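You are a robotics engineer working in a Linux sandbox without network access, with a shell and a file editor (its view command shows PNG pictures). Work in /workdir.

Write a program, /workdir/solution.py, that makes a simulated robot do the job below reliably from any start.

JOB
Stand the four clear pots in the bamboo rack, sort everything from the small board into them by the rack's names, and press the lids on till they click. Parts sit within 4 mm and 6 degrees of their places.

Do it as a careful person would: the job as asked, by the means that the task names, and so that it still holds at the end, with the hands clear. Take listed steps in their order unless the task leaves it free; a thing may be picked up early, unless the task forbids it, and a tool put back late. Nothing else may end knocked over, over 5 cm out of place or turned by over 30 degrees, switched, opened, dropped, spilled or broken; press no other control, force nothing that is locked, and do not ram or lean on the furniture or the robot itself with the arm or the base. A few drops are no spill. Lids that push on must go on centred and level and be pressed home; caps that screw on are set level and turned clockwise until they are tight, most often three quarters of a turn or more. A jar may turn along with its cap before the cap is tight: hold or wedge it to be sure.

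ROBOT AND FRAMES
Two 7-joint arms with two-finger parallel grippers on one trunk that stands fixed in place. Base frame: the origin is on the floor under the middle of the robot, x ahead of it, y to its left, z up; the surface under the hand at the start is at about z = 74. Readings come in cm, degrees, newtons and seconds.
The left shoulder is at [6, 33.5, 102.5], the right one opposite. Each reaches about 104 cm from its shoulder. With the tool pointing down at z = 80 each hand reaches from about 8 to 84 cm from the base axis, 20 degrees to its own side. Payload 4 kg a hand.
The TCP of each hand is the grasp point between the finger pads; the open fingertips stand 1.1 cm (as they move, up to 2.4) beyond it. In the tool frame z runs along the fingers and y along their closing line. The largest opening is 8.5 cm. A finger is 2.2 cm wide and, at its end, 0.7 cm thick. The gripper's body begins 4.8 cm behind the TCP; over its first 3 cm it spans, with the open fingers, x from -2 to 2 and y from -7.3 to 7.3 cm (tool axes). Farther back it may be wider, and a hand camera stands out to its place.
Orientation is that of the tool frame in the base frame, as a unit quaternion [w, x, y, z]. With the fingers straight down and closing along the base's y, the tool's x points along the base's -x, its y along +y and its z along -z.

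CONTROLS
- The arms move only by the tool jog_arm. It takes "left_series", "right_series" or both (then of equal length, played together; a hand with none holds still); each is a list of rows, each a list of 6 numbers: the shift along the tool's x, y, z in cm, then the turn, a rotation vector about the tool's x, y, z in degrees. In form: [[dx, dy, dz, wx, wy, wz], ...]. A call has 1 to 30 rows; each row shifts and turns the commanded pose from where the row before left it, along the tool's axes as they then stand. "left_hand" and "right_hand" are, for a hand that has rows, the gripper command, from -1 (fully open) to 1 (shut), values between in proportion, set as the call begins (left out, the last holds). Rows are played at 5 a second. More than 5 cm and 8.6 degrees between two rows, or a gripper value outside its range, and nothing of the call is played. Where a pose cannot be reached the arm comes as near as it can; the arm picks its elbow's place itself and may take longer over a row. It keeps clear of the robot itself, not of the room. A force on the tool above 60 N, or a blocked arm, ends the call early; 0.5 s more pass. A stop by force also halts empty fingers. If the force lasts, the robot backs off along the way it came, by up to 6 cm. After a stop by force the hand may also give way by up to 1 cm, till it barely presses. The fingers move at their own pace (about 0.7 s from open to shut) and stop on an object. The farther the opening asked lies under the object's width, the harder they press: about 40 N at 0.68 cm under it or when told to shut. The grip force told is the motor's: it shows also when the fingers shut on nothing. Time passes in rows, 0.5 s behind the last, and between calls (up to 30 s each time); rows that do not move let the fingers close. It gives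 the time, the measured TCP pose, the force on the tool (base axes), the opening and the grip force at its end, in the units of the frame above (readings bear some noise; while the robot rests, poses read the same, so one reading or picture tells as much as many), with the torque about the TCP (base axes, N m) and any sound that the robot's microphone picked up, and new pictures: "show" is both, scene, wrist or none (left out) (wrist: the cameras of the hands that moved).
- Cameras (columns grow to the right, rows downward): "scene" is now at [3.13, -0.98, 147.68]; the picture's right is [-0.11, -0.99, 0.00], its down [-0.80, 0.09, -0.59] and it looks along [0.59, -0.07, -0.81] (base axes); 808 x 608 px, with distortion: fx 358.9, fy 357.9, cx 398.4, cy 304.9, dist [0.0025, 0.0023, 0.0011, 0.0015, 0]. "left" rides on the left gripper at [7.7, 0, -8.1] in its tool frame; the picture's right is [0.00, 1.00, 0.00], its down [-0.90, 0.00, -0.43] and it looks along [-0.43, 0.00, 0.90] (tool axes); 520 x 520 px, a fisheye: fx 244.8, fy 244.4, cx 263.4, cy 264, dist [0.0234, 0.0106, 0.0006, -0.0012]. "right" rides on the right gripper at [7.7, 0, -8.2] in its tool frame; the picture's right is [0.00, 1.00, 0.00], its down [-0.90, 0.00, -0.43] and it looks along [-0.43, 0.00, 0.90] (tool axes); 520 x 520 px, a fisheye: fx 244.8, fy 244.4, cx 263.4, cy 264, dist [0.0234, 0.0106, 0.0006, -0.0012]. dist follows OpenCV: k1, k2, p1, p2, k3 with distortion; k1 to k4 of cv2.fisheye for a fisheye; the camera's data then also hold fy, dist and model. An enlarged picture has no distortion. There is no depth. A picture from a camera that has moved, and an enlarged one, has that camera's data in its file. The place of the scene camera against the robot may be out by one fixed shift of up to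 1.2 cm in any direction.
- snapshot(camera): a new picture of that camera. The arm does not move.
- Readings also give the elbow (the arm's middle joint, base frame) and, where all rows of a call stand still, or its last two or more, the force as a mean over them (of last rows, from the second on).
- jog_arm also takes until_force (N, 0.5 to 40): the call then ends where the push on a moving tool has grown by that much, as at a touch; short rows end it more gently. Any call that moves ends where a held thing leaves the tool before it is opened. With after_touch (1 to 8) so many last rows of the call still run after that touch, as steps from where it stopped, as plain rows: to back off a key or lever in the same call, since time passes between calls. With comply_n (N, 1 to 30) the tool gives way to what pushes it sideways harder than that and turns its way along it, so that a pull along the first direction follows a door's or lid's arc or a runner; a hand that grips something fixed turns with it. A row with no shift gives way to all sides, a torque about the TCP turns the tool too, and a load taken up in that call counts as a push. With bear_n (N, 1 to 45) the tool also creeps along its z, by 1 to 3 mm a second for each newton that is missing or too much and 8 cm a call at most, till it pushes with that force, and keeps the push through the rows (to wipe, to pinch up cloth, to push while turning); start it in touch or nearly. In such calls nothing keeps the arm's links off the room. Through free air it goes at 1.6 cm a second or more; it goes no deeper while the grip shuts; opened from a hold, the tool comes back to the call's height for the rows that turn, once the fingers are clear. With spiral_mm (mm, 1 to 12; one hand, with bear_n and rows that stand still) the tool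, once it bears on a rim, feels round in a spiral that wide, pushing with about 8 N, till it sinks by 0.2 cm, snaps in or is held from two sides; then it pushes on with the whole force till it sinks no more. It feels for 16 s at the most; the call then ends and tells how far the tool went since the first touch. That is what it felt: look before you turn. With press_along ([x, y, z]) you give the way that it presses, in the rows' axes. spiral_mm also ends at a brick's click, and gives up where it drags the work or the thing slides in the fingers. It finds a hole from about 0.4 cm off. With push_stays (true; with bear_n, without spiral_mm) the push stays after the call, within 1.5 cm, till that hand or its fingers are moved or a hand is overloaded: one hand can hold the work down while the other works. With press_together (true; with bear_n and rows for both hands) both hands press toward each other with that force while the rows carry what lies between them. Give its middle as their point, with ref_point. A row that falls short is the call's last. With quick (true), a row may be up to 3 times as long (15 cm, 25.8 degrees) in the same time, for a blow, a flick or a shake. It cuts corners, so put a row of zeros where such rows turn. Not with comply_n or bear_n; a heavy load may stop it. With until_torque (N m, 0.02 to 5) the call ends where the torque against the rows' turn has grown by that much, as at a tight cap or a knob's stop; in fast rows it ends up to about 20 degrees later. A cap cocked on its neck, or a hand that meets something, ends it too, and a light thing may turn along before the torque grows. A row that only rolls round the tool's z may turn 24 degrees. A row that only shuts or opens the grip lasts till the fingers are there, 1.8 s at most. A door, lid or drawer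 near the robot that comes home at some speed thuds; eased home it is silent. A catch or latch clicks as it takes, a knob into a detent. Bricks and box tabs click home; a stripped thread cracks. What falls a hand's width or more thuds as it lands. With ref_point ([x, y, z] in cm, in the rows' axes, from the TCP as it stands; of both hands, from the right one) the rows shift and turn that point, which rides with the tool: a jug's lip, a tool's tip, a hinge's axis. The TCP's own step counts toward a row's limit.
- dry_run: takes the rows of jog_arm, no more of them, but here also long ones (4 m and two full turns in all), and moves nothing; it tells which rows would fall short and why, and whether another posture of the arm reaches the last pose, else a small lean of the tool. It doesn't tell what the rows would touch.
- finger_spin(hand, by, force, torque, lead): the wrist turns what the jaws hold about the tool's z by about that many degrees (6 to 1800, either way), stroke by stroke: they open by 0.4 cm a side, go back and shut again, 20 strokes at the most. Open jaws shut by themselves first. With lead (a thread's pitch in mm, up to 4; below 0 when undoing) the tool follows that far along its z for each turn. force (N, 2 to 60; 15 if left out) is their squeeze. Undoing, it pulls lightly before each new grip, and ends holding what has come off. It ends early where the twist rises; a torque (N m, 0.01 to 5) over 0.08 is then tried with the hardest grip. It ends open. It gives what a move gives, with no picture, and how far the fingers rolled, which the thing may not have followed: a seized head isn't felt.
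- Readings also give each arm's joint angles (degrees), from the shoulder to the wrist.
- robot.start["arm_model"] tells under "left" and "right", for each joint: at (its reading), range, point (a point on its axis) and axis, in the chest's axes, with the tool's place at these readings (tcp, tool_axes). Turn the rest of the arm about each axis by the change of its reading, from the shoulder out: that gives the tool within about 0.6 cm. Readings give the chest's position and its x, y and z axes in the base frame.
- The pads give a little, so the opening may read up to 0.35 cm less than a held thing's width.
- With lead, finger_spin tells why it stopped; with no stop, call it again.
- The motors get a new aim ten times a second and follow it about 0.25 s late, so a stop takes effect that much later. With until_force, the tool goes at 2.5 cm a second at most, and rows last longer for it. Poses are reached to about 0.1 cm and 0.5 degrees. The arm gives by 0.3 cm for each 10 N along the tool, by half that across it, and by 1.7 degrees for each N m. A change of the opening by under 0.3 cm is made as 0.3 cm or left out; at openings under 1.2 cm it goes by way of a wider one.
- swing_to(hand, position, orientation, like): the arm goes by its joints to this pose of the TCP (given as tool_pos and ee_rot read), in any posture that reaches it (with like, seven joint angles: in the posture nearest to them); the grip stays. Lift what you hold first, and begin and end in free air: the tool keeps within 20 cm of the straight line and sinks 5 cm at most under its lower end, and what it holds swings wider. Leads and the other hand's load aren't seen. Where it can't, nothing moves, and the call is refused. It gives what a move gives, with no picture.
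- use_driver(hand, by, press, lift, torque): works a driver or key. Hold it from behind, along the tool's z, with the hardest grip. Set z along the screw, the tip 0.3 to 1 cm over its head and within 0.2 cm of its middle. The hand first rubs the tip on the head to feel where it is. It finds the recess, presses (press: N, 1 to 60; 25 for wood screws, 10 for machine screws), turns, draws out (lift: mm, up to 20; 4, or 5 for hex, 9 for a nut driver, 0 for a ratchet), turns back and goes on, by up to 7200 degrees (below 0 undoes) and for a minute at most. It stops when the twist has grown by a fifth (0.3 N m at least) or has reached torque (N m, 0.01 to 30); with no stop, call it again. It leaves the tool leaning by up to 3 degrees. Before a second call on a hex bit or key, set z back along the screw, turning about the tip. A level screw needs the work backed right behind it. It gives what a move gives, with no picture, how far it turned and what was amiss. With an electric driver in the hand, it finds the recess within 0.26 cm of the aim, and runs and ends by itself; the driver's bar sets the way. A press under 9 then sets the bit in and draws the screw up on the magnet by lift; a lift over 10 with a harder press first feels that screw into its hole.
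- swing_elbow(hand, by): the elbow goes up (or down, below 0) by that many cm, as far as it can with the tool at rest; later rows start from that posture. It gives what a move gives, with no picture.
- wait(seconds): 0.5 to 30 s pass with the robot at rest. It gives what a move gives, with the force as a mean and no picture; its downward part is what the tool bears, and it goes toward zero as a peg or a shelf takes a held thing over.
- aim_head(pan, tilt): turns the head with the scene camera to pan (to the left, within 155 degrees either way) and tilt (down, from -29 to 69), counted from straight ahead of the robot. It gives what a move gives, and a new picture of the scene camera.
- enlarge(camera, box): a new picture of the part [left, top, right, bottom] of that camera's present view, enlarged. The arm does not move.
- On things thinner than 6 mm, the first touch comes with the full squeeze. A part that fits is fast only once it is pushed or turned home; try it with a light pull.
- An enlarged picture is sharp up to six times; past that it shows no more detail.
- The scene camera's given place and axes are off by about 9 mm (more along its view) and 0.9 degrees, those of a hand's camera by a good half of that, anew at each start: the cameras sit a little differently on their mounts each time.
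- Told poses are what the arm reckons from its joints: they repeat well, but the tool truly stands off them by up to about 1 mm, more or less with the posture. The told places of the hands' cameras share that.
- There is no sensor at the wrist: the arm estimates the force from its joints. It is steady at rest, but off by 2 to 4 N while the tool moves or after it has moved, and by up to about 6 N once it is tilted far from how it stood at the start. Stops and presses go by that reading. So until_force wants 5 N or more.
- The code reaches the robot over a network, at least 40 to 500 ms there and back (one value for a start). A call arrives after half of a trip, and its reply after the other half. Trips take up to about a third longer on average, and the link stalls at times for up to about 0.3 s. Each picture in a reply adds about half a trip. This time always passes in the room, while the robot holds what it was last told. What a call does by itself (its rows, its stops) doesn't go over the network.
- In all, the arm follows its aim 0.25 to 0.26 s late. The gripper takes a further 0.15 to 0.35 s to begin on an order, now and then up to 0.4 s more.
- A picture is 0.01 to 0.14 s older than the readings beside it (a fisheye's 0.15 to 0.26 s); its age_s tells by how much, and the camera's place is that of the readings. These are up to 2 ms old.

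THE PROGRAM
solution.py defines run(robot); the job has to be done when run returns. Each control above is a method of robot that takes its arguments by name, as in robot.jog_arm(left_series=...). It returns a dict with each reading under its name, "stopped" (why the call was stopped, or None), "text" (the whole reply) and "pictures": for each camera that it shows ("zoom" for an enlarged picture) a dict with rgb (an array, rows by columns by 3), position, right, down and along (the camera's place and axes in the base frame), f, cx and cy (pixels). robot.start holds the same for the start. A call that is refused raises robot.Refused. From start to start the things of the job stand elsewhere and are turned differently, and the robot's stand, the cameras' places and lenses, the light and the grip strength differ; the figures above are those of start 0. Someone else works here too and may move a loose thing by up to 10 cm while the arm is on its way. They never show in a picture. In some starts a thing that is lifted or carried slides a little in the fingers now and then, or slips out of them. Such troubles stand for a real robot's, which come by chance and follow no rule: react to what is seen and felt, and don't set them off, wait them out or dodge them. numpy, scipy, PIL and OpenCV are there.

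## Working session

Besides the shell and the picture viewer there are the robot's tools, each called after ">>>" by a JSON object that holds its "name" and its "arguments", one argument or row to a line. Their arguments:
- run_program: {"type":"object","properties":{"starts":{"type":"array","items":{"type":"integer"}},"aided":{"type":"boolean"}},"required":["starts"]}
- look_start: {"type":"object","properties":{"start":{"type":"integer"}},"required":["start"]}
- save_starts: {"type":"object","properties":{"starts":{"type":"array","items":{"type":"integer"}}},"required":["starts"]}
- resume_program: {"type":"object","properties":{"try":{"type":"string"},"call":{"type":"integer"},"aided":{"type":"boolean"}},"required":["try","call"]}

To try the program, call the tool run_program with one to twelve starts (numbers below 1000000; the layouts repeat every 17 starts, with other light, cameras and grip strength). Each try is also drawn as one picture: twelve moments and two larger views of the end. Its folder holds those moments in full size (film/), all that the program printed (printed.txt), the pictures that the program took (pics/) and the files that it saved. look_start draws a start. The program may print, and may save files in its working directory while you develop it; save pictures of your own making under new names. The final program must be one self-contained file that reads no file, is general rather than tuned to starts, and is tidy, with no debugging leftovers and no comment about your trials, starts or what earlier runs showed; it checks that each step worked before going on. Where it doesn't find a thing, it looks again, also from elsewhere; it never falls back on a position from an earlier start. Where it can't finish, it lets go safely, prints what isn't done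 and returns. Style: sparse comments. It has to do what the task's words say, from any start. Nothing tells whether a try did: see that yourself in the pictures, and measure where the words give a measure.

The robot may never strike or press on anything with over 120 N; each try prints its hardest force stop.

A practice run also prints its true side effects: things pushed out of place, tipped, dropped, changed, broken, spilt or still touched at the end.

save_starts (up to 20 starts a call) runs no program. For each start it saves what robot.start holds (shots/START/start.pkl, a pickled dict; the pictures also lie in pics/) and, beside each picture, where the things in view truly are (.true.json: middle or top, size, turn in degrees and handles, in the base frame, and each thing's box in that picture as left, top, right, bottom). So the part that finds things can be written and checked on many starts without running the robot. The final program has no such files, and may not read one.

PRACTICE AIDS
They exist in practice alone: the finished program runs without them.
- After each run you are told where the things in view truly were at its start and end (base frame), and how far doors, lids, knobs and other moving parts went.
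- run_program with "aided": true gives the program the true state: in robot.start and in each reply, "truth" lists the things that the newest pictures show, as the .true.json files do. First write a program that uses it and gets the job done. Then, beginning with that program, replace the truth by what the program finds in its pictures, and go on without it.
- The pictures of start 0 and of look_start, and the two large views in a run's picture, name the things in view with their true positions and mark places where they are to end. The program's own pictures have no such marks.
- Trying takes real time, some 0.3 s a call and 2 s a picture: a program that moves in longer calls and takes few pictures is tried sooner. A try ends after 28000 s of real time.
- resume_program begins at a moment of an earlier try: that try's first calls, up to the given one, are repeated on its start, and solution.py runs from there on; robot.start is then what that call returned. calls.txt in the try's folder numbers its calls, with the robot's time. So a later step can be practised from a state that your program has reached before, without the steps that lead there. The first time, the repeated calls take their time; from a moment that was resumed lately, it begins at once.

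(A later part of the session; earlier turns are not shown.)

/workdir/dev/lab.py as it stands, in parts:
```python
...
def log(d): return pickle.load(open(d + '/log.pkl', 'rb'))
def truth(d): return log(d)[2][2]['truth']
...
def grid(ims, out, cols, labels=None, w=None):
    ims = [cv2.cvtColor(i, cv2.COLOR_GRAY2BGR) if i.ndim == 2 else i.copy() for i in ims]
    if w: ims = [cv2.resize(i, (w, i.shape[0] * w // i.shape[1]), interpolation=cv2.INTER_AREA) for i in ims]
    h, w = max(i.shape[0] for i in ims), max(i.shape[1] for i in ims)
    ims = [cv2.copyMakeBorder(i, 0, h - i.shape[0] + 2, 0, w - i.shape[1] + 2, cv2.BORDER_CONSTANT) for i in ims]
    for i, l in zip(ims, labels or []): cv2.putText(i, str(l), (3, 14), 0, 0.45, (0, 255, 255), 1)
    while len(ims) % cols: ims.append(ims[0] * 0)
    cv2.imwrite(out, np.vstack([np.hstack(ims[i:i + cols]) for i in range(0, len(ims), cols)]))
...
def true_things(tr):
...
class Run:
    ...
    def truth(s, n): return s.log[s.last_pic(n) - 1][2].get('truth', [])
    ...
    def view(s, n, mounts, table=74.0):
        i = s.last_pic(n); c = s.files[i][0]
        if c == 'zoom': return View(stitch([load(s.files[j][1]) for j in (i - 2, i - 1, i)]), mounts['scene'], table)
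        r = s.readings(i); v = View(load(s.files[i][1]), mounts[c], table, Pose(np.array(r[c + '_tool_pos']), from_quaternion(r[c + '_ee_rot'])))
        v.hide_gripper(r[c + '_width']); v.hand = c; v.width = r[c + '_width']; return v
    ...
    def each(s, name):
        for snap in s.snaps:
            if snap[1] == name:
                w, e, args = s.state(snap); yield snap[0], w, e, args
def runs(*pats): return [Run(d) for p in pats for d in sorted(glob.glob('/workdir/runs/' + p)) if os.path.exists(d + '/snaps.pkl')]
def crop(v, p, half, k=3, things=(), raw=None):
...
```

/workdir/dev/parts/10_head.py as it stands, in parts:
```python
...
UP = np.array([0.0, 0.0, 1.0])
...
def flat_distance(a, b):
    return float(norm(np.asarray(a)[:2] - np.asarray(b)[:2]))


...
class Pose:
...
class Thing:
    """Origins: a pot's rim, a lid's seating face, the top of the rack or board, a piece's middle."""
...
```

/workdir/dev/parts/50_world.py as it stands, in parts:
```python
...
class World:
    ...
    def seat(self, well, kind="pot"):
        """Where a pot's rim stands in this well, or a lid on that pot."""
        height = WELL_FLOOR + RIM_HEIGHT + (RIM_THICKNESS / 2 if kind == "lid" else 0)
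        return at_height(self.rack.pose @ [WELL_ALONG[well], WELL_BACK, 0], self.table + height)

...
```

```bash
cd /workdir/runs && cut -c1-260 015_start17/notes.txt | sed -n 151,260p; cat 015_start17/printed.txt
```

```text
[262] check_grip (load(lid [-0.04 -0.04  3.1 ])) ->  lid@[61.09 -8.88 83.65]tilt0 err[-0.11 -0.18] z84.8 t0
[262] find_seat (1, load(lid [-0.02 -0.06  3.16])) -> [61.04 -8.67 80.06] rack err[ 0.05 -1.06] z75.0 t0 pot err[-0.06 -0.97] z77.3 t0
[264] check_grip (load(lid [-0.02 -0.06  3.16])) ->  lid@[61.   -8.69 83.73]tilt0 err[-0.1  -0.19] z84.9 t0
[264] find_seat (1, load(lid [-0.04 -0.06  3.15])) -> [61.06 -8.73 80.06] rack err[ 0.07 -1.11] z75.0 t0 pot err[-0.04 -1.03] z77.3 t0
[265] feel ([61.11 -8.67 82.81]y-80) -> 0.77 at [61.15 -8.64 83.58]y-80 w2.39 gf36 F[0.8 0.1 1.8] stop
[272] locate (lid@[61.36 -8.35 80.12]tilt0) ->  lid@[61.33 -8.63 80.22]tilt6 err[-0.07 -0.23] z81.4 t7
[272] do (lid, 1) SETBACK the lid did not click home
[279] survey () -> view table 74.01 rack@[ 60.82 -13.01  76.01]yaw-80 err[-0.18 -0.11] z75.0 t0; pot@[59.23  2.21 79.91]tilt0 err[-0.47 -0.09] z77.3 t0; pot@[60.89 -7.73 79.91]tilt0 err[-0.41  0.07] z77.3 t0; pot@[ 62.79 -17.98  79.91]tilt0 err[-0.11 -0.08] z7
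[279] choose (lid@[63.9  -9.   77.35]tilt7, [[61.03 -7.8  80.06  0.  ]]) -> (right, <c0.1 [63.7  -8.67 80.29]y-90r4p-6 o4.5>) 
[281] locate (lid@[63.9  -9.   77.35]tilt7) SETBACK the lid is not where it was seen
[281] do (lid, 1) SETBACK the lid is not where it was seen
[288] survey () -> view table 74.01 rack@[ 60.82 -13.    76.01]yaw-80 err[-0.18 -0.1 ] z75.0 t0; pot@[59.23  2.22 79.91]tilt0 err[-0.47 -0.08] z77.3 t0; pot@[60.89 -7.72 79.91]tilt0 err[-0.41  0.08] z77.3 t0; pot@[ 62.79 -17.98  79.91]tilt0 err[-0.11 -0.08] z7
[288] choose (lid@[ 61.88 -44.42  74.61]tilt0, [[61.03 -7.79 80.06  0.  ]]) -> (right, <c0.1 [ 61.88 -44.42  77.57]y-60 o4.5>) 
[290] locate (lid@[ 61.88 -44.42  74.61]tilt0) ->  lid@[ 61.75 -44.34  74.61]tilt0 err[-0.15 -0.04] z75.6 t0
[290] choose (lid@[ 61.75 -44.34  74.61]tilt0, [[61.03 -7.79 80.06  0.  ]], (right)) -> (right, <c0.1 [ 61.75 -44.34  77.57]y-60 o4.5>) 
[292] feel ([ 61.75 -44.34  77.57]y-60) -> -0.09 at [ 61.73 -44.38  77.48]y-60 w4.56 gf0 F[ 0.3 -1.2  1.6] 
[295] carry (right, [[61.03 -7.79 80.06  0.  ]]) -> [61.03 -7.82 82.96]y-80 at [60.94 -7.81 86.52]y-80 w2.39 gf36 F[ 0.2 -1.   1. ]  j[ 38.  50.  28.  66. -23.  69.  90.]
[296] check_grip (load(lid [0.01 0.   2.9 ])) ->  lid@[60.89 -7.81 83.5 ]tilt1 err[-0.11 -0.11] z84.6 t0
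[296] find_seat (1, load(lid [ 0.   -0.06  3.02])) -> [62.01 -8.1  80.06] rack err[ 0.82 -5.78] z75.0 t0 pot err[-0.99  4.4 ] z77.3 t0
[298] check_grip (load(lid [ 0.   -0.06  3.02])) ->  lid@[61.96 -8.14 83.68]tilt0 err[-0.14 -0.14] z84.8 t0
[298] find_seat (1, load(lid [-0.06 -0.09  3.02])) -> [61.96 -7.89 80.06] rack err[ 0.77 -5.58] z75.0 t0 pot err[-1.04  4.61] z77.3 t0
[300] check_grip (load(lid [-0.06 -0.09  3.02])) ->  lid@[62.03 -7.89 83.71]tilt0 err[-0.07 -0.19] z84.9 t0
[300] find_seat (1, load(lid [-0.06 -0.06  3.06])) -> [62.01 -7.95 80.06] rack err[ 0.82 -5.64] z75.0 t0 pot err[-0.99  4.55] z77.3 t0
[301] feel ([62.04 -7.88 82.72]y-80) -> 3.27 at [62.03 -7.96 85.99]y-80 w2.39 gf36 F[ 0.8 -1.3  1.9] stop
[302] do (lid, 1) SETBACK the lid does not come down on its pot
[304] carry (right, ..) -> [ 42.53 -13.92  77.82]y-80 at [ 42.5  -13.75  86.77]y-80 w2.39 gf36 F[1.3 0.  0.2]  j[ 50.  29.  30. 109. -19.  47.  90.]
[305] feel ([ 42.53 -13.92  77.52]y-80) -> 0.02 at [ 42.63 -14.01  77.54]y-81 w2.39 gf36 F[ 0.9 -0.2  1.9] stop
[314] survey () -> view table 74.01 rack@[ 61.78 -12.75  76.01]yaw-80 err[ 0.68 -5.25] z75.0 t0; pot@[60.2   2.47 79.91]tilt0 err[-1.1   4.67] z77.3 t0; pot@[61.86 -7.47 79.91]tilt0 err[-1.14  5.03] z77.3 t0; pot@[ 63.75 -17.72  79.91]tilt0 err[-0.95  4.88] z7
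[314] choose (lid@[60.73  7.84 78.55]tilt1, [[62.   -7.54 80.06  0.  ]]) ->  
[314] choose (lid@[60.73  7.84 78.55]tilt1, ..) -> (left, <c0.2 [60.7   7.85 81.52]y165 o4.5>) 
[316] locate (lid@[60.73  7.84 78.55]tilt1) ->  lid@[59.6   7.62 79.82]tilt1 err[-0.2  -0.08] z81.1 t0
[316] choose (lid@[59.6   7.62 79.82]tilt1, .., (left)) -> (left, <c0.2 [59.58  7.61 82.79]y165 o4.5>) 
[318] feel ([59.58  7.61 82.79]y165) -> -0.05 at [59.57  7.62 82.74]y165 w4.52 gf0 F[ 1.  -0.4  0.3] 
[321] carry (left, ..) -> [42.5   4.01 77.77]y75 at [42.54  3.97 86.79]y76 w2.43 gf35 F[-1.1 -2.   0.3]  j[ 27.  34. -17.  97.  12.  51.  56.]
[322] feel ([42.5   4.01 77.47]y75) -> 4.82 at [42.59  3.88 82.28]y75 w2.43 gf36 F[-0.1 -1.   2.4] stop
[324] do (lid, 1) ->  
[324] choose (lid@[63.54 -3.11 77.67]tilt7, [[62.   -7.54 80.06  0.  ]]) -> (right, <c0.7 [63.39 -2.78 80.61]y-45r-2p-7 o4.5>) 
[327] locate (lid@[63.54 -3.11 77.67]tilt7) ->  lid@[61.39 -3.15 79.94]tilt11 err[-0.01 -0.35] z81.4 t7
[327] choose (lid@[61.39 -3.15 79.94]tilt11, [[62.   -7.54 80.06  0.  ]], (right)) -> (right, <c0.5 [61.27 -2.81 83.04]y-75r0p-1 o4.5>) 
[329] locate (lid@[61.39 -3.15 79.94]tilt11) ->  lid@[61.33 -3.07 80.14]tilt7 err[-0.07 -0.27] z81.4 t7
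[329] choose (lid@[61.33 -3.07 80.14]tilt7, [[62.   -7.54 80.06  0.  ]], (right)) -> (right, <c0.3 [61.23 -2.95 83.26]y-90r2p3 o4.5>) 
[331] feel ([61.23 -2.95 83.26]y-90r2p3) -> -0.08 at [61.25 -2.89 83.18]y-90r2p3 w4.56 gf0 F[ 0.9 -0.5  1.9] 
[334] carry (right, [[62.   -7.54 80.06  0.  ]]) -> [62.   -7.76 83.28]y-90r0p10 at [62.01 -7.78 86.94]y-90r0p10 w2.43 gf36 F[ 0.6 -1.6  0.8]  j[ 32.  49.  26.  69. -32.  66.  89.]
[335] check_grip (load(lid [-0.35 -0.    3.21])) ->  lid@[61.94 -7.42 83.79]tilt1 err[-0.16 -0.12] z85.0 t1
[335] find_seat (1, load(lid [-0.21 -0.09  3.16])) -> [61.87 -7.22 80.06] rack err[ 0.67 -5.  ] z75.0 t0 pot err[ 0.67 -5.02] z77.3 t0
[337] check_grip (load(lid [-0.21 -0.09  3.16])) ->  lid@[61.91 -7.28 83.68]tilt1 err[-0.09 -0.18] z84.9 t1
[337] find_seat (1, load(lid [-0.26 -0.09  3.12])) -> [61.7  -6.36 80.06] rack err[ 0.5  -4.15] z75.0 t0 pot err[ 0.5  -4.16] z77.3 t0
[339] check_grip (load(lid [-0.26 -0.09  3.12])) ->  lid@[61.65 -6.32 83.73]tilt0 err[-0.15 -0.12] z84.9 t1
[339] find_seat (1, load(lid [-0.25 -0.06  3.16])) -> [61.65 -5.97 80.06] rack err[ 0.45 -3.75] z75.0 t0 pot err[ 0.45 -3.77] z77.3 t0
[341] check_grip (load(lid [-0.25 -0.06  3.16])) ->  lid@[61.64 -6.02 83.69]tilt0 err[-0.16 -0.12] z84.9 t0
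[341] find_seat (1, load(lid [-0.21 -0.1   3.12])) -> [61.63 -5.92 80.06] rack err[ 0.43 -3.71] z75.0 t0 pot err[ 0.43 -3.72] z77.3 t0
[342] feel ([61.73 -6.18 82.78]y-90r-0p9) -> 0.82 at [61.81 -6.18 83.6 ]y-90r0p9 w2.43 gf36 F[ 0.5 -1.   1.9] stop
[349] locate (lid@[62.18 -5.84 80.43]tilt1) ->  lid@[62.19 -5.85 80.42]tilt2 err[-0.11 -0.05] z81.6 t0
[349] do (lid, 1) SETBACK the lid did not click home
[356] survey () -> view table 74.01 rack@[ 61.54 -11.08  76.01]yaw-80 err[ 0.44 -3.58] z75.0 t0; pot@[59.96  4.14 79.91]tilt0 err[-1.44  6.34] z77.3 t0; pot@[61.61 -5.8  79.91]tilt0 err[ 0.21 -3.6 ] z77.3 t0; pot@[ 63.51 -16.06  79.91]tilt0 err[ 0.31 -3.56] z7
[356] choose (lid@[ 42.53 -14.01  74.61]tilt0, [[ 63.49 -15.92  80.06   0.  ]]) -> (right, <c0.0 [ 42.53 -14.01  77.57]y-45 o4.5>) 
[358] locate (lid@[ 42.53 -14.01  74.61]tilt0) ->  lid@[ 42.6  -14.04  74.61]tilt0 err[-0.1  -0.14] z75.7 t0
[358] choose (lid@[ 42.6  -14.04  74.61]tilt0, [[ 63.49 -15.92  80.06   0.  ]], (right)) -> (right, <c0.0 [ 42.6  -14.04  77.57]y-45 o4.5>) 
[360] feel ([ 42.6  -14.04  77.57]y-45) -> -0.06 at [ 42.54 -14.08  77.51]y-45 w4.48 gf0 F[-0.1  0.1 -0.1] 
[363] carry (right, [[ 63.49 -15.92  80.06   0.  ]]) -> [ 63.5  -15.89  82.99]y-95 at [ 63.52 -15.94  86.64]y-95 w2.43 gf36 F[ 0.8 -0.8  0.6]  j[ 30.  50.  29.  67. -24.  69.  84.]
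[364] check_grip (load(lid [-0.03  0.    2.93])) ->  lid@[ 63.42 -16.    83.6 ]tilt0 err[-0.08 -0.1 ] z84.8 t0
[364] find_seat (2, load(lid [-0.07 -0.08  3.04])) -> [ 63.46 -15.88  80.06] rack err[ 0.42 -3.39] z75.0 t0 pot err[ 0.26 -3.38] z77.3 t0
[365] feel ([ 63.56 -15.81  82.7 ]y-95) -> 0.82 at [ 63.59 -15.85  83.52]y-95 w2.43 gf36 F[1.  0.3 1.6] stop
[372] locate (lid@[ 63.93 -15.67  80.41]tilt1) ->  lid@[ 63.98 -15.83  80.46]tilt1 err[-0.12 -0.13] z81.6 t0
[372] do (lid, 2) SETBACK the lid did not click home
[379] survey () -> view table 74.01 rack@[ 61.55 -10.85  76.01]yaw-80 err[ 0.35 -3.35] z75.0 t0; pot@[59.96  4.37 79.91]tilt0 err[-1.54  6.57] z77.3 t0; pot@[61.62 -5.57 79.91]tilt0 err[ 0.12 -3.37] z77.3 t0; pot@[ 63.52 -15.83  79.91]tilt0 err[ 0.32 -3.43] z7
[379] choose (lid@[ 66.9  -16.59  77.24]tilt4, [[ 63.5  -15.69  80.06   0.  ]]) -> (right, <c0.0 [ 66.76 -16.42  80.2 ]y-75r2p-4 o4.5>) 
[381] locate (lid@[ 66.9  -16.59  77.24]tilt4) SETBACK the lid is not where it was seen
[381] do (lid, 2) SETBACK the lid is not where it was seen
[388] survey () -> view table 74.01 rack@[ 61.55 -10.85  76.01]yaw-80 err[ 0.35 -3.35] z75.0 t0; pot@[59.96  4.37 79.91]tilt0 err[-1.54  6.57] z77.3 t0; pot@[61.62 -5.57 79.91]tilt0 err[ 0.12 -3.37] z77.3 t0; pot@[ 63.52 -15.82  79.91]tilt0 err[ 0.32 -3.42] z7
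[388] choose (lid@[62.12 -5.4  80.42]tilt2, [[ 63.5  -15.69  80.06   0.  ]]) -> (right, <c0.1 [62.01 -5.39 83.38]y-45r1p-2 o4.5>) 
[390] locate (lid@[62.12 -5.4  80.42]tilt2) ->  lid@[62.37 -5.98 80.38]tilt0 err[-0.03 -0.18] z81.6 t0
[390] choose (lid@[62.37 -5.98 80.38]tilt0, [[ 63.5  -15.69  80.06   0.  ]], (right)) -> (right, <c0.2 [62.35 -5.98 83.34]y-45 o4.5>) 
[392] feel ([62.35 -5.98 83.34]y-45) -> -0.06 at [62.36 -5.97 83.28]y-45 w4.48 gf0 F[1.3 0.6 0.7] 
[395] carry (right, [[ 63.5  -15.69  80.06   0.  ]]) -> [ 63.49 -15.73  83.16]y-95 at [ 63.52 -15.78  86.82]y-95 w2.43 gf36 F[ 0.7 -2.   0. ]  j[ 30.  50.  27.  67. -22.  68.  82.]
[396] check_grip (load(lid [ 0.05 -0.    3.1 ])) ->  lid@[ 63.46 -15.71  83.86]tilt1 err[-0.14 -0.11] z85.0 t0
[396] find_seat (2, load(lid [ 0.07 -0.07  2.96])) -> [ 63.47 -15.58  80.06] rack err[ 0.32 -3.1 ] z75.0 t0 pot err[ 0.27 -3.18] z77.3 t0
[397] feel ([ 63.53 -15.6   82.62]y-95r0p-1) -> 4.09 at [ 63.58 -15.7   86.71]y-95 w2.43 gf36 F[ 0.6 -2.5  1.4] stop
[398] do (lid, 2) SETBACK the lid does not come down on its pot
[400] carry (right, ..) -> [44.56 -8.   77.72]y-75r0p-1 at [44.57 -8.   86.67]y-75r-0p-1 w2.43 gf36 F[ 1.3 -0.6 -0.9]  j[ 48.  33.  22.  99. -14.  51.  84.]
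[401] feel ([44.56 -8.   77.42]y-75r0p-1) -> 0.14 at [44.62 -7.97 77.56]y-75r0p-1 w2.43 gf36 F[ 1.1 -0.1  2. ] stop
[410] survey () -> view table 74.01 rack@[ 61.56 -10.89  76.01]yaw-80 err[ 0.36 -3.39] z75.0 t0; pot@[59.97  4.33 79.91]tilt0 err[-1.53  6.53] z77.3 t0; pot@[61.62 -5.61 79.91]tilt0 err[ 0.12 -3.41] z77.3 t0; pot@[ 63.53 -15.86  79.91]tilt0 err[ 0.33 -3.46] z7
[410] choose (lid@[ 66.16 -21.08  78.05]tilt3, [[ 63.51 -15.73  80.06   0.  ]]) -> (right, <c1.7 [ 66.04 -21.03  81.01]y-165r2p2 o4.5>) 
[412] locate (lid@[ 66.16 -21.08  78.05]tilt3) SETBACK the lid is not where it was seen
[412] do (lid, 2) SETBACK the lid is not where it was seen
[419] survey () -> view table 74.01 rack@[ 61.58 -11.01  76.01]yaw-80 err[ 0.38 -3.51] z75.0 t0; pot@[59.99  4.21 79.91]tilt0 err[-1.51  6.41] z77.3 t0; pot@[61.64 -5.73 79.91]tilt0 err[ 0.14 -3.53] z77.3 t0; pot@[ 63.55 -15.98  79.91]tilt0 err[ 0.35 -3.58] z7
[419] choose (lid@[ 76.17 -45.38  74.61]tilt0, [[ 65.26 -25.9   80.06   0.  ]]) ->  
[419] choose (lid@[ 76.17 -45.38  74.61]tilt0, ..) -> (right, <c1.1 [ 75.99 -45.2   77.73]y-45r0p-10 o4.5>) 
[421] locate (lid@[ 76.17 -45.38  74.61]tilt0) ->  lid@[ 76.   -45.4   74.61]tilt0 err[-0.1 -0.1] z75.6 t0
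[421] choose (lid@[ 76.   -45.4   74.61]tilt0, .., (right)) -> (right, <c1.0 [ 75.82 -45.22  77.73]y-45r0p-10 o4.5>) 
[423] feel ([ 75.82 -45.22  77.73]y-45r0p-10) -> -0.10 at [ 75.82 -45.27  77.63]y-45r0p-10 w4.48 gf0 F[ 0.4 -0.4  1.1] 
[426] carry (right, ..) -> [ 42.47 -19.8   77.83]y-85r0p-10 at [ 42.45 -19.8   86.71]y-85r-0p-10 w2.49 gf36 F[ 1.5 -0.2 -0.1]  j[ 58.  32.  44. 111. -15.  49.  87.]
[427] feel ([ 42.47 -19.8   77.53]y-85r0p-10) -> 0.15 at [ 42.54 -19.82  77.68]y-85r0p-10 w2.43 gf36 F[1.2 0.5 1.6] stop
[429] do (lid, 3) ->  
[429] choose (lid@[ 66.11 -21.08  78.1 ]tilt3, [[ 65.26 -25.9   80.06   0.  ]]) -> (right, <c1.3 [ 65.99 -21.02  81.06]y-165r2p2 o4.5>) 
[431] locate (lid@[ 66.11 -21.08  78.1 ]tilt3) SETBACK the lid is not where it was seen
[431] do (lid, 3) SETBACK the lid is not where it was seen
[438] survey () -> view table 74.01 rack@[ 61.57 -10.99  76.01]yaw-80 err[ 0.37 -3.49] z75.0 t0; pot@[59.98  4.23 79.91]tilt0 err[-1.52  6.43] z77.3 t0; pot@[61.64 -5.71 79.91]tilt0 err[ 0.14 -3.51] z77.3 t0; pot@[ 63.54 -15.96  79.91]tilt0 err[ 0.34 -3.56] z7
[438] choose (lid@[ 66.26 -21.11  77.94]tilt3, [[ 65.25 -25.88  80.06   0.  ]]) -> (right, <c2.2 [ 66.14 -21.06  80.9 ]y-165r2p2 o4.5>) 
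[440] locate (lid@[ 66.26 -21.11  77.94]tilt3) SETBACK the lid is not where it was seen
[440] do (lid, 3) SETBACK the lid is not where it was seen
[447] survey () -> view table 74.01 rack@[ 61.58 -11.05  76.01]yaw-80 err[ 0.38 -3.55] z75.0 t0; pot@[59.99  4.18 79.91]tilt0 err[-1.51  6.38] z77.3 t0; pot@[61.65 -5.76 79.91]tilt0 err[ 0.15 -3.56] z77.3 t0; pot@[ 63.55 -16.02  79.91]tilt0 err[ 0.35 -3.62] z7
[447] choose (lid@[ 66.23 -21.1   77.97]tilt3, [[ 65.26 -25.94  80.06   0.  ]]) -> (right, <c1.9 [ 66.1  -21.05  80.93]y-165r2p2 o4.5>) 
[449] locate (lid@[ 66.23 -21.1   77.97]tilt3) SETBACK the lid is not where it was seen
[449] do (lid, 3) SETBACK the lid is not where it was seen
[456] survey () -> view table 74.01 rack@[ 61.58 -11.02  76.01]yaw-80 err[ 0.38 -3.52] z75.0 t0; pot@[59.99  4.2  79.91]tilt0 err[-1.51  6.4 ] z77.3 t0; pot@[61.65 -5.74 79.91]tilt0 err[ 0.15 -3.54] z77.3 t0; pot@[ 63.55 -15.99  79.91]tilt0 err[ 0.35 -3.59] z7
[456] choose (lid@[ 66.17 -21.09  78.03]tilt3, [[ 65.26 -25.91  80.06   0.  ]]) -> (right, <c1.6 [ 66.05 -21.04  80.99]y-165r2p2 o4.5>) 
[458] locate (lid@[ 66.17 -21.09  78.03]tilt3) SETBACK the lid is not where it was seen
[458] do (lid, 3) SETBACK the lid is not where it was seen
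[465] survey () -> view table 74.01 rack@[ 61.58 -11.04  76.01]yaw-80 err[ 0.38 -3.54] z75.0 t0; pot@[59.99  4.18 79.91]tilt0 err[-1.51  6.38] z77.3 t0; pot@[61.65 -5.76 79.91]tilt0 err[ 0.15 -3.56] z77.3 t0; pot@[ 63.55 -16.02  79.91]tilt0 err[ 0.35 -3.62] z7
Trying again: the pot is not where it was seen.
Trying again: the lid did not click home.
Trying again: the lid is not where it was seen.
Trying again: the lid does not come down on its pot.
Trying again: the lid did not click home.
Trying again: the lid did not click home.
Trying again: the lid is not where it was seen.
Trying again: the lid does not come down on its pot.
Trying again: the lid is not where it was seen.
Trying again: the lid is not where it was seen.
Trying again: the lid is not where it was seen.
Trying again: the lid is not where it was seen.
Trying again: the lid is not where it was seen.
Not done: [('lid', 1), ('lid', 2), ('lid', 3)]
calls 469 t=1014.0 real 1052s cpu 167s
```

View /workdir/dev/m0.png

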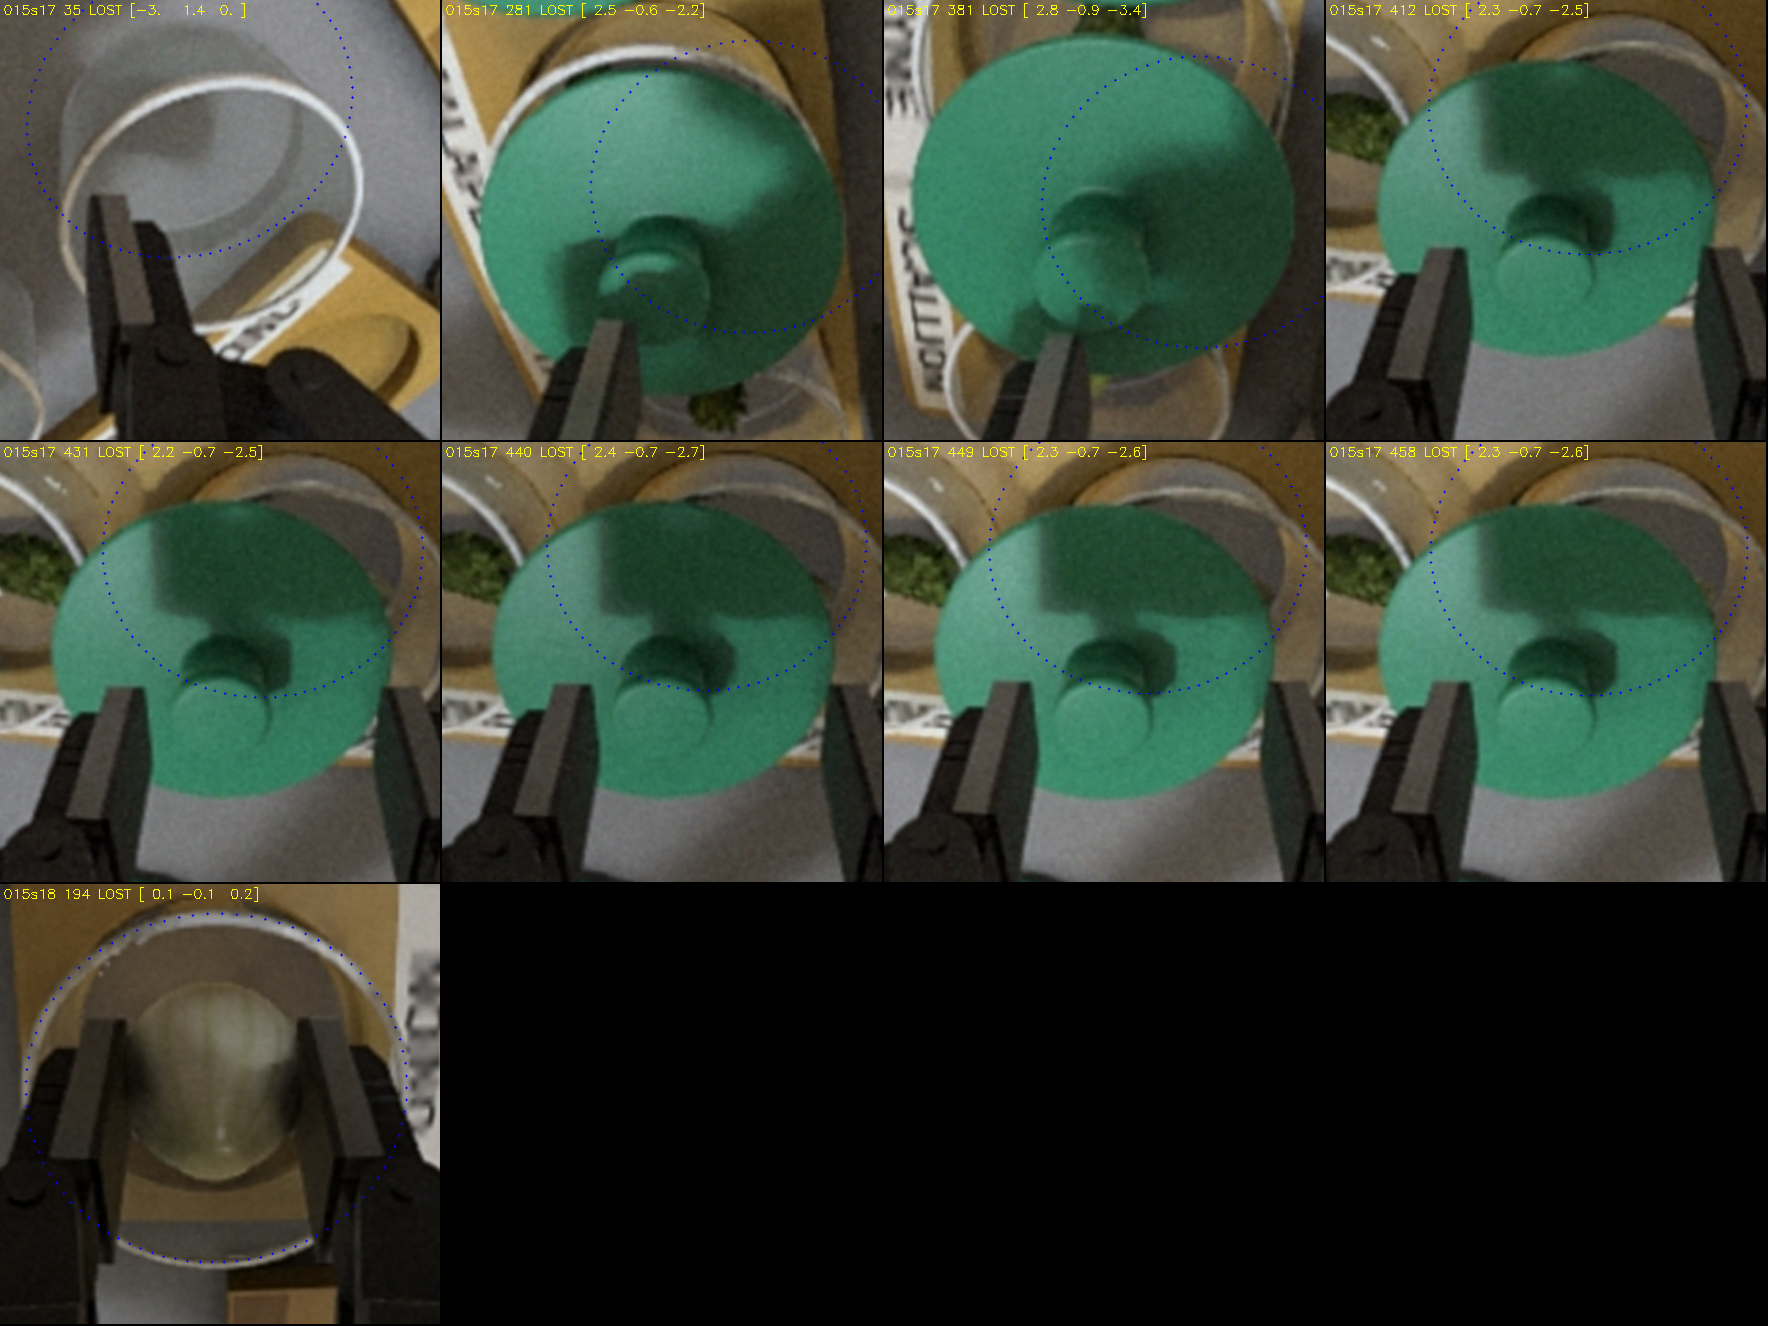

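```bash
cd /workdir/dev && cat > t15.py <<'EOF'
from lab import *
ims=[];L=[]
for r in runs(*sys.argv[1:]):
    for n,w,e,a in r.each('locate'):
        k,p,R=a[0]
        if k!='onion': continue
        v=r.view(n,e.mounts,w.table)
        T=[u for u in true_things(r.truth(n)) if u.kind==k]; u=min(T,key=lambda u:flat_distance(u.p,p))
        ims.append(crop(v,u.p,60,3,[([Thing(k,Pose(p))],(255,0,0))])); L.append(f'{r.name} {n} {(p-u.p).round(1)}')
    for n,w,e,a in r.each('inspect'):
        v=r.view(n,e.mounts,w.table)
        ims.append(crop(v,w.seat(a[0])-3*UP,90,2)); L.append(f'{r.name} {n} in')
grid(ims[:30],'m0.png',6,L,w=320)
EOF
python t15.py '015_*'
```

```text
(no output)
```

View /workdir/dev/m0.png

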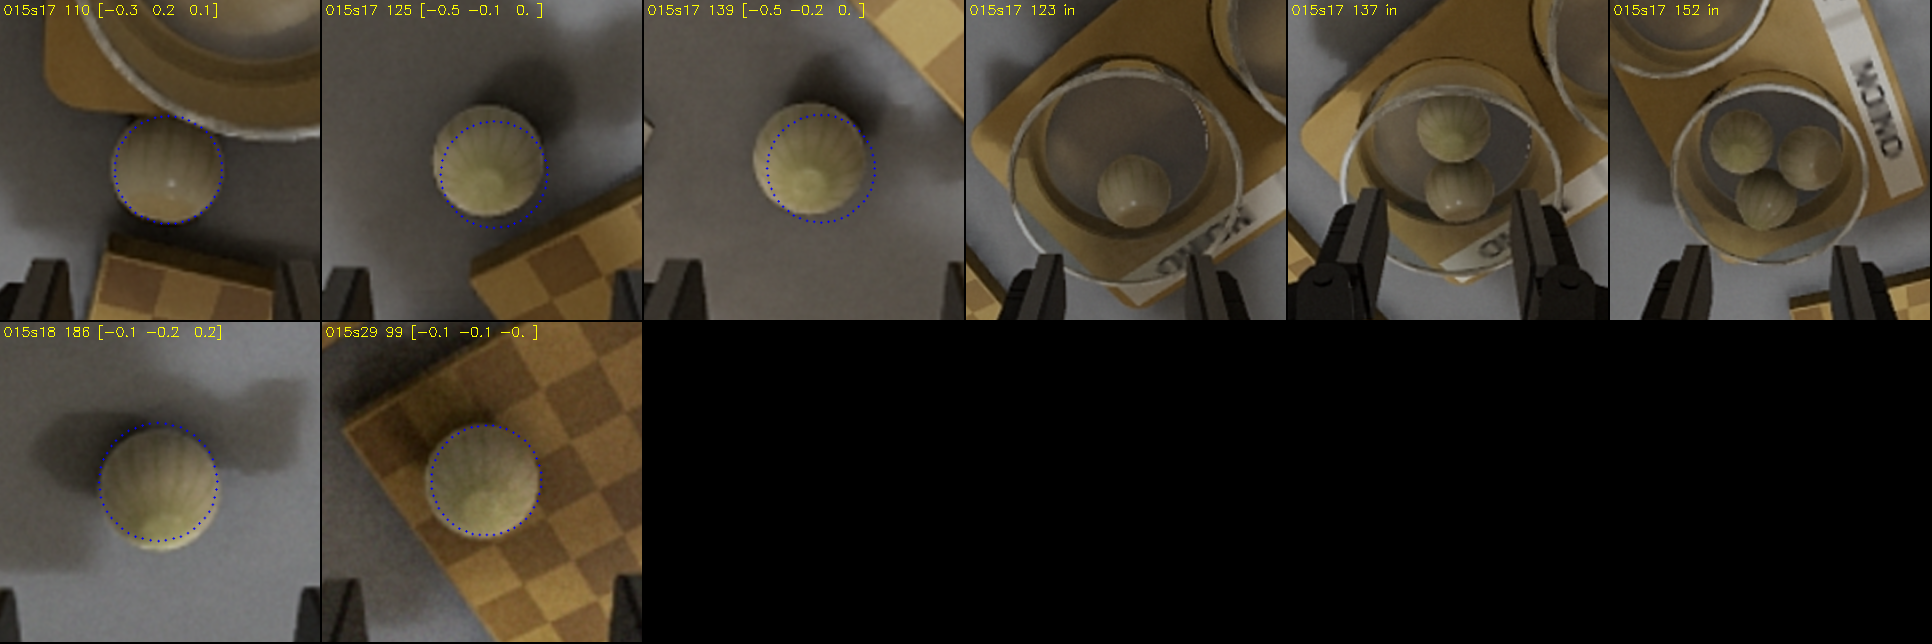

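```bash
cd /workdir/runs && grep -n -i "jalap\|scallion\|SETBACK\|HEARD" 015_start18/notes.txt | grep -v "survey" | cut -c1-200 | sed -n 1,70p; cat 015_start18/printed.txt
```

```text
29:[61] do (pot, 1) SETBACK the pot does not line up
46:[89] do (pot, 1) SETBACK the pot does not line up
63:[117] do (pot, 1) SETBACK the pot does not line up
116:[194] locate (pot@[66.7   9.34 80.06]tilt0) SETBACK the pot is not where it was seen
117:[194] do (onion, 0) SETBACK the pot is not where it was seen
122:[210] do (pot, 0) SETBACK no further pot is in sight
124:[214] do (pot, 0) SETBACK no further pot is in sight
126:[218] do (pot, 0) SETBACK no further pot is in sight
128:[222] do (pot, 0) SETBACK no further pot is in sight
131:[230] choose (jalapeno@[55.89 23.59 76.56]yaw90, ..) -> (left, <c0.9 [55.89 23.59 78.3 ]y90 o3.9>) 
132:[232] locate (jalapeno@[55.89 23.59 76.56]yaw90) ->  jalapeno@[55.79 23.49 76.56]yaw90 err[0.39 0.09] z76.4 t0
133:[232] choose (jalapeno@[55.79 23.49 76.56]yaw90, .., (left)) -> (left, <c0.9 [55.79 23.49 78.3 ]y90 o3.9>) 
139:[245] do (jalapeno, 1) ->  
140:[245] choose (jalapeno@[54.84 42.73 75.16]yaw15, ..) -> (left, <c0.1 [54.84 42.73 76.75]y-165 o3.9>) 
141:[247] locate (jalapeno@[54.84 42.73 75.16]yaw15) ->  jalapeno@[54.97 42.59 75.16]yaw10 err[ 0.37 -0.21] z75.0 t0
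142:[247] choose (jalapeno@[54.97 42.59 75.16]yaw10, .., (left)) -> (left, <c0.1 [54.97 42.59 76.75]y-170 o3.9>) 
146:[252] carry (left, ..) SETBACK the jalapeno slipped out of the fingers
147:[252] do (jalapeno, 1) SETBACK the jalapeno slipped out of the fingers
150:[260] HEARD thud, thud
159:[278] choose (scallion@[48.94 23.39 76.61]yaw95, ..) -> (right, <c2.2 [48.98 22.96 78.22]y-85r0p15 o5.0>) 
160:[281] locate (scallion@[48.94 23.39 76.61]yaw95) ->  scallion@[48.63 22.97 76.61]yaw95 err[ 0.03 -0.43] z76.4 t0
161:[281] choose (scallion@[48.63 22.97 76.61]yaw95, .., (right)) -> (right, <c2.1 [48.67 22.54 78.22]y-85r0p15 o5.0>) 
165:[287] carry (right, ..) SETBACK the scallion slipped out of the fingers
166:[287] do (scallion, 3) SETBACK the scallion slipped out of the fingers
168:[294] choose (scallion@[48.94 23.3  76.61]yaw90, ..) -> (right, <c2.1 [48.94 22.87 78.22]y-90r0p15 o5.0>) 
169:[296] locate (scallion@[48.94 23.3  76.61]yaw90) ->  scallion@[48.67 23.1  76.61]yaw95 err[-0.03 -0.4 ] z76.4 t0
170:[296] choose (scallion@[48.67 23.1  76.61]yaw95, .., (right)) -> (right, <c2.2 [48.71 22.67 78.22]y-85r0p15 o5.0>) 
176:[310] do (scallion, 3) ->  
188:[327] HEARD snap
201:[344] HEARD snap
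214:[360] HEARD snap
Trying again: the pot does not line up.
Trying again: the pot does not line up.
Trying again: the pot does not line up.
Trying again: the pot is not where it was seen.
Trying again: no further pot is in sight.
Trying again: no further pot is in sight.
Trying again: no further pot is in sight.
Trying again: no further pot is in sight.
Trying again: the jalapeno slipped out of the fingers.
Trying again: the scallion slipped out of the fingers.
Not done: [('pot', 0), ('onion', 0), ('lid', 0)]
calls 369 t=644.0 real 757s cpu 121s
```

```bash
cd /workdir/runs && sed -n 133,175p 015_start18/notes.txt | cut -c1-700; cd ../dev; python - <<'EOF'
from lab import *
r=Run('015_start18')
for i in range(247,262):
    n,k,x=r.log[i]
    print(i+1,n,{a:b for a,b in k.items() if 'series' not in a}, x and (x.get('t'),x.get('left_tool_pos'),x.get('left_width'),x.get('left_gripper_force'),x.get('stopped'),x.get('heard')))
for i in range(281,289):
    n,k,x=r.log[i]
    print(i+1,n,{a:b for a,b in k.items() if 'series' not in a}, x and (x.get('t'),x.get('right_tool_pos'),x.get('right_width'),x.get('right_gripper_force'),x.get('stopped'),x.get('heard')))
EOF
```

```text
[232] choose (jalapeno@[55.79 23.49 76.56]yaw90, .., (left)) -> (left, <c0.9 [55.79 23.49 78.3 ]y90 o3.9>) 
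[234] feel ([55.79 23.49 78.3 ]y90) -> -0.08 at [55.76 23.51 78.22]y90 w3.84 gf0 F[0.1 0.4 1.5] 
[237] squeeze (2.00, 6) ->  at [55.76 23.51 78.23]y90 w1.92 gf14 F[0.1 0.6 1.8] 
[239] carry (left, ..) -> [67.87 -0.81 79.07]y90r-15p0 at [67.77 -0.88 84.24]y90r-15p-0 w1.92 gf15 F[-0.1 -1.1 -1.3]  j[32. 55. -2. 58. 12. 54. 52.]
[240] locate (pot@[66.85 -0.93 80.06]tilt0) ->  pot@[66.86 -0.85 80.06]tilt0 err[0.06 0.05] z77.3 t0
[242] feel ([67.88 -0.73 79.07]y90r-15p0) -> -0.05 at [67.97 -0.71 79.02]y90r-15p-0 w1.92 gf15 F[ 0.8 -0.5  1.3] 
[245] do (jalapeno, 1) ->  
[245] choose (jalapeno@[54.84 42.73 75.16]yaw15, ..) -> (left, <c0.1 [54.84 42.73 76.75]y-165 o3.9>) 
[247] locate (jalapeno@[54.84 42.73 75.16]yaw15) ->  jalapeno@[54.97 42.59 75.16]yaw10 err[ 0.37 -0.21] z75.0 t0
[247] choose (jalapeno@[54.97 42.59 75.16]yaw10, .., (left)) -> (left, <c0.1 [54.97 42.59 76.75]y-170 o3.9>) 
[249] feel ([54.97 42.59 76.75]y-170) -> -0.04 at [55.01 42.53 76.71]y-170 w3.88 gf0 F[ 0.8 -0.5  1.3] 
[251] squeeze (2.00, 6) ->  at [55.   42.53 76.72]y-170 w1.96 gf13 F[ 0.1 -0.3  0. ] 
[252] STOPPED stopped in row 1 (left hand): the held thing left the tool; the commanded pose is now the measured one
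[252] carry (left, ..) SETBACK the jalapeno slipped out of the fingers
[252] do (jalapeno, 1) SETBACK the jalapeno slipped out of the fingers
[259] survey () -> view table 74.16 rack@[65.58 -5.92 76.16]yaw-90 err[ 0.08 -0.02] z75.0 t0; pot@[66.88 -0.86 80.06]tilt0 err[ 0.08 -0.06] z77.3 t0; pot@[ 66.77 -11.17  80.06]tilt0 err[ 0.07 -0.07] z77.3 t0; pot@[ 66.67 -21.38  80.06]tilt0 err[ 0.07 -0.08] z77.3 t0; pot@[66.88 -0.86 80.06]tilt0 err[ 0.08 -0.06] z77.3 t0; lid@[ 48.11 -39.7   74.76]tilt0 err[-0.09  0.  ] z75.6 t0; lid@[ 63.05 -40.38  74.76]tilt0 err[-0.05 -0.08] z75.6 t0; lid@[ 85.81 -38.26  74.76]tilt0 err[-0.09 -0.16] z75.6 t0; lid@[88.59 29.93 74.76]tilt0 err[ 0.09 -0.17] z75.6 t0; onion@[50.96  5.61 75.76]yaw0 err[-0.04  0.01] z75.6 t0; onion@[68.1  28.12 75.76]yaw0 err[-0.   -0.18] z75.6 t0; onion@[63.71 42.95 75.76]yaw0
[259] choose (thyme@[68.25 36.5  75.06]yaw60, ..) -> (left, <c5.1 [68.83 37.59 76.78]y48 o4.3>) 
[260] HEARD thud, thud
[261] locate (thyme@[68.25 36.5  75.06]yaw60) ->  thyme@[68.26 36.36 75.06]yaw70 err[0.26 0.06] z74.9 t0
[261] choose (thyme@[68.26 36.36 75.06]yaw70, .., (left)) -> (left, <c8.6 [69.21 37.89 76.78]y58 o4.3>) 
[263] feel ([69.21 37.89 76.78]y58) -> -0.11 at [69.14 37.91 76.67]y58 w4.31 gf0 F[1.  1.  1.5] 
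[266] squeeze (2.40, 6) ->  at [69.18 37.92 76.7 ]y58 w2.20 gf13 F[0.6 0.  1.4] 
[272] carry (left, ..) -> [ 67.82 -11.28  79.42]y-0r0p-15 at [ 67.72 -11.31  85.07]y-0r0p-15 w2.20 gf11 F[0.1 0.1 1. ]  j[ 36.  67. -16.  31.  26.  72. 134.]
[273] locate (pot@[ 66.77 -11.17  80.06]tilt0) ->  pot@[ 66.94 -11.11  80.06]tilt0 err[ 0.24 -0.01] z77.3 t0
[275] feel ([ 67.99 -11.23  79.42]y-0r0p-15) -> -0.10 at [ 67.93 -11.32  79.32]y0r-0p-15 w2.20 gf12 F[0.9 0.  1.8] 
[278] do (thyme, 2) ->  
[278] choose (scallion@[48.94 23.39 76.61]yaw95, ..) -> (right, <c2.2 [48.98 22.96 78.22]y-85r0p15 o5.0>) 
[281] locate (scallion@[48.94 23.39 76.61]yaw95) ->  scallion@[48.63 22.97 76.61]yaw95 err[ 0.03 -0.43] z76.4 t0
[281] choose (scallion@[48.63 22.97 76.61]yaw95, .., (right)) -> (right, <c2.1 [48.67 22.54 78.22]y-85r0p15 o5.0>) 
[283] feel ([48.67 22.54 78.22]y-85r0p15) -> -0.01 at [48.66 22.58 78.22]y-86r-0p15 w5.00 gf0 F[ 0.1 -1.2  0.7] 
[286] squeeze (3.10, 6) ->  at [48.66 22.59 78.24]y-86r-0p15 w2.72 gf13 F[ 0.  -1.2  0.9] 
[287] STOPPED stopped in row 2 (right hand): the held thing left the tool; the commanded pose is now the measured one
[287] carry (right, ..) SETBACK the scallion slipped out of the fingers
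[287] do (scallion, 3) SETBACK the scallion slipped out of the fingers
[294] survey () -> view table 74.16 rack@[65.58 -5.92 76.16]yaw-90 err[ 0.08 -0.02] z75.0 t0; pot@[66.88 -0.86 80.06]tilt0 err[ 0.08 -0.06] z77.3 t0; pot@[ 66.94 -11.11  80.06]tilt0 err[ 0.24 -0.01] z77.3 t0; pot@[ 66.67 -21.38  80.06]tilt0 err[ 0.07 -0.08] z77.3 t0; pot@[66.88 -0.86 80.06]tilt0 err[ 0.08 -0.06] z77.3 t0; lid@[ 48.11 -39.7   74.76]tilt0 err[-0.09  0.  ] z75.6 t0; lid@[ 63.05 -40.38  74.76]tilt0 err[-0.05 -0.08] z75.6 t0; lid@[ 85.81 -38.26  74.76]tilt0 err[-0.09 -0.16] z75.6 t0; lid@[88.59 29.93 74.76]tilt0 err[ 0.09 -0.17] z75.6 t0; onion@[50.96  5.61 75.76]yaw0 err[-0.04  0.01] z75.6 t0; onion@[68.06 28.12 75.76]yaw0 err[-0.04 -0.18] z75.6 t0; onion@[63.71 42.95 75.76]yaw0
[294] choose (scallion@[48.94 23.3  76.61]yaw90, ..) -> (right, <c2.1 [48.94 22.87 78.22]y-90r0p15 o5.0>) 
[296] locate (scallion@[48.94 23.3  76.61]yaw90) ->  scallion@[48.67 23.1  76.61]yaw95 err[-0.03 -0.4 ] z76.4 t0
[296] choose (scallion@[48.67 23.1  76.61]yaw95, .., (right)) -> (right, <c2.2 [48.71 22.67 78.22]y-85r0p15 o5.0>) 
[298] feel ([48.71 22.67 78.22]y-85r0p15) -> -0.04 at [48.58 22.64 78.17]y-85r0p15 w5.04 gf0 F[-0.2 -2.  -0.3] 
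[302] squeeze (3.10, 6) ->  at [48.58 22.63 78.18]y-85r0p15 w2.56 gf11 F[-0.2 -2.   0. ] 
[304] carry (right, ..) -> [ 66.58 -21.56  79.15]y-105 at [ 66.37 -21.61  84.72]y-105 w2.56 gf11 F[ 0.4 -1.8 -1.2]  j[ 25.  54.  34.  64. -28.  70.  81.]
[305] locate (pot@[ 66.67 -21.38  80.06]tilt0) ->  pot@[ 66.7  -21.26  80.06]tilt0 err[0.1  0.04] z77.3 t0
[307] feel ([ 66.61 -21.43  79.15]y-105) -> -0.06 at [ 66.63 -21.43  79.09]y-105 w2.56 gf11 F[ 1.  -1.3 -0.9] 
248 jog_arm {'left_hand': 0.08235294117647063} (384.0, [55.0, 42.54, 83.83], 3.88, 0.0, None, None)
249 jog_arm {'until_force': 6.0} (387.8, [55.01, 42.53, 76.71], 3.88, 0.1, None, None)
250 jog_arm {'left_hand': 0.49411764705882355} (389.3, [55.0, 42.53, 76.72], 2.2, 0.0, None, None)
251 jog_arm {'left_hand': 0.5647058823529412} (390.5, [55.0, 42.53, 76.72], 1.96, 12.8, None, None)
252 jog_arm {} (392.3, [55.01, 42.52, 78.23], 1.96, 1.3, 'stopped in row 1 (left hand): the held thing left the tool; the commanded pose is now the measured one', None)
253 jog_arm {'left_hand': 0.5388235294117647} (393.6, [55.0, 42.52, 78.22], 1.96, 1.5, None, None)
254 jog_arm {} (394.8, [54.99, 42.57, 85.24], 1.96, 1.0, None, None)
255 jog_arm {} (399.5, [49.99, 45.97, 112.06], 1.96, 1.2, None, None)
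256 aim_head {'pan': 0, 'tilt': 50} (400.6, [50.0, 45.97, 112.03], 1.96, 1.3, None, None)
257 enlarge {'camera': 'scene', 'box': [151, 236, 365, 444]} (None, None, None, None, None, None)
258 enlarge {'camera': 'scene', 'box': [325, 236, 517, 444]} (None, None, None, None, None, None)
259 enlarge {'camera': 'scene', 'box': [459, 236, 691, 444]} (None, None, None, None, None, None)
260 jog_arm {'left_hand': -0.0117647058823529} (409.1, [69.05, 37.5, 83.89], 4.31, 0.0, None, 'thud, thud')
261 snapshot {'camera': 'left'} (None, None, None, None, None, None)
262 jog_arm {'left_hand': -0.0117647058823529} (412.9, [69.18, 37.86, 83.8], 4.31, 0.0, None, None)
282 jog_arm {'right_hand': -0.17647058823529416} (478.9, [48.82, 20.76, 85.03], 5.0, 0.1, None, None)
283 jog_arm {'until_force': 6.0} (482.6, [48.66, 22.58, 78.22], 5.0, 0.1, None, None)
284 jog_arm {'right_hand': 0.23529411764705888} (484.2, [48.66, 22.58, 78.22], 3.29, 0.0, None, None)
285 jog_arm {'right_hand': 0.3058823529411764} (485.3, [48.66, 22.59, 78.22], 3.0, 0.0, None, None)
286 jog_arm {'right_hand': 0.376470588235294} (486.5, [48.66, 22.59, 78.24], 2.72, 13.1, None, None)
287 jog_arm {} (489.3, [48.62, 22.6, 80.73], 3.65, 0.1, 'stopped in row 2 (right hand): the held thing left the tool; the commanded pose is now the measured one', None)
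288 jog_arm {'right_hand': 0.14117647058823535} (491.2, [48.59, 22.59, 80.69], 3.65, 0.1, None, None)
289 jog_arm {} (492.4, [48.61, 22.55, 87.75], 3.65, 0.0, None, None)
```

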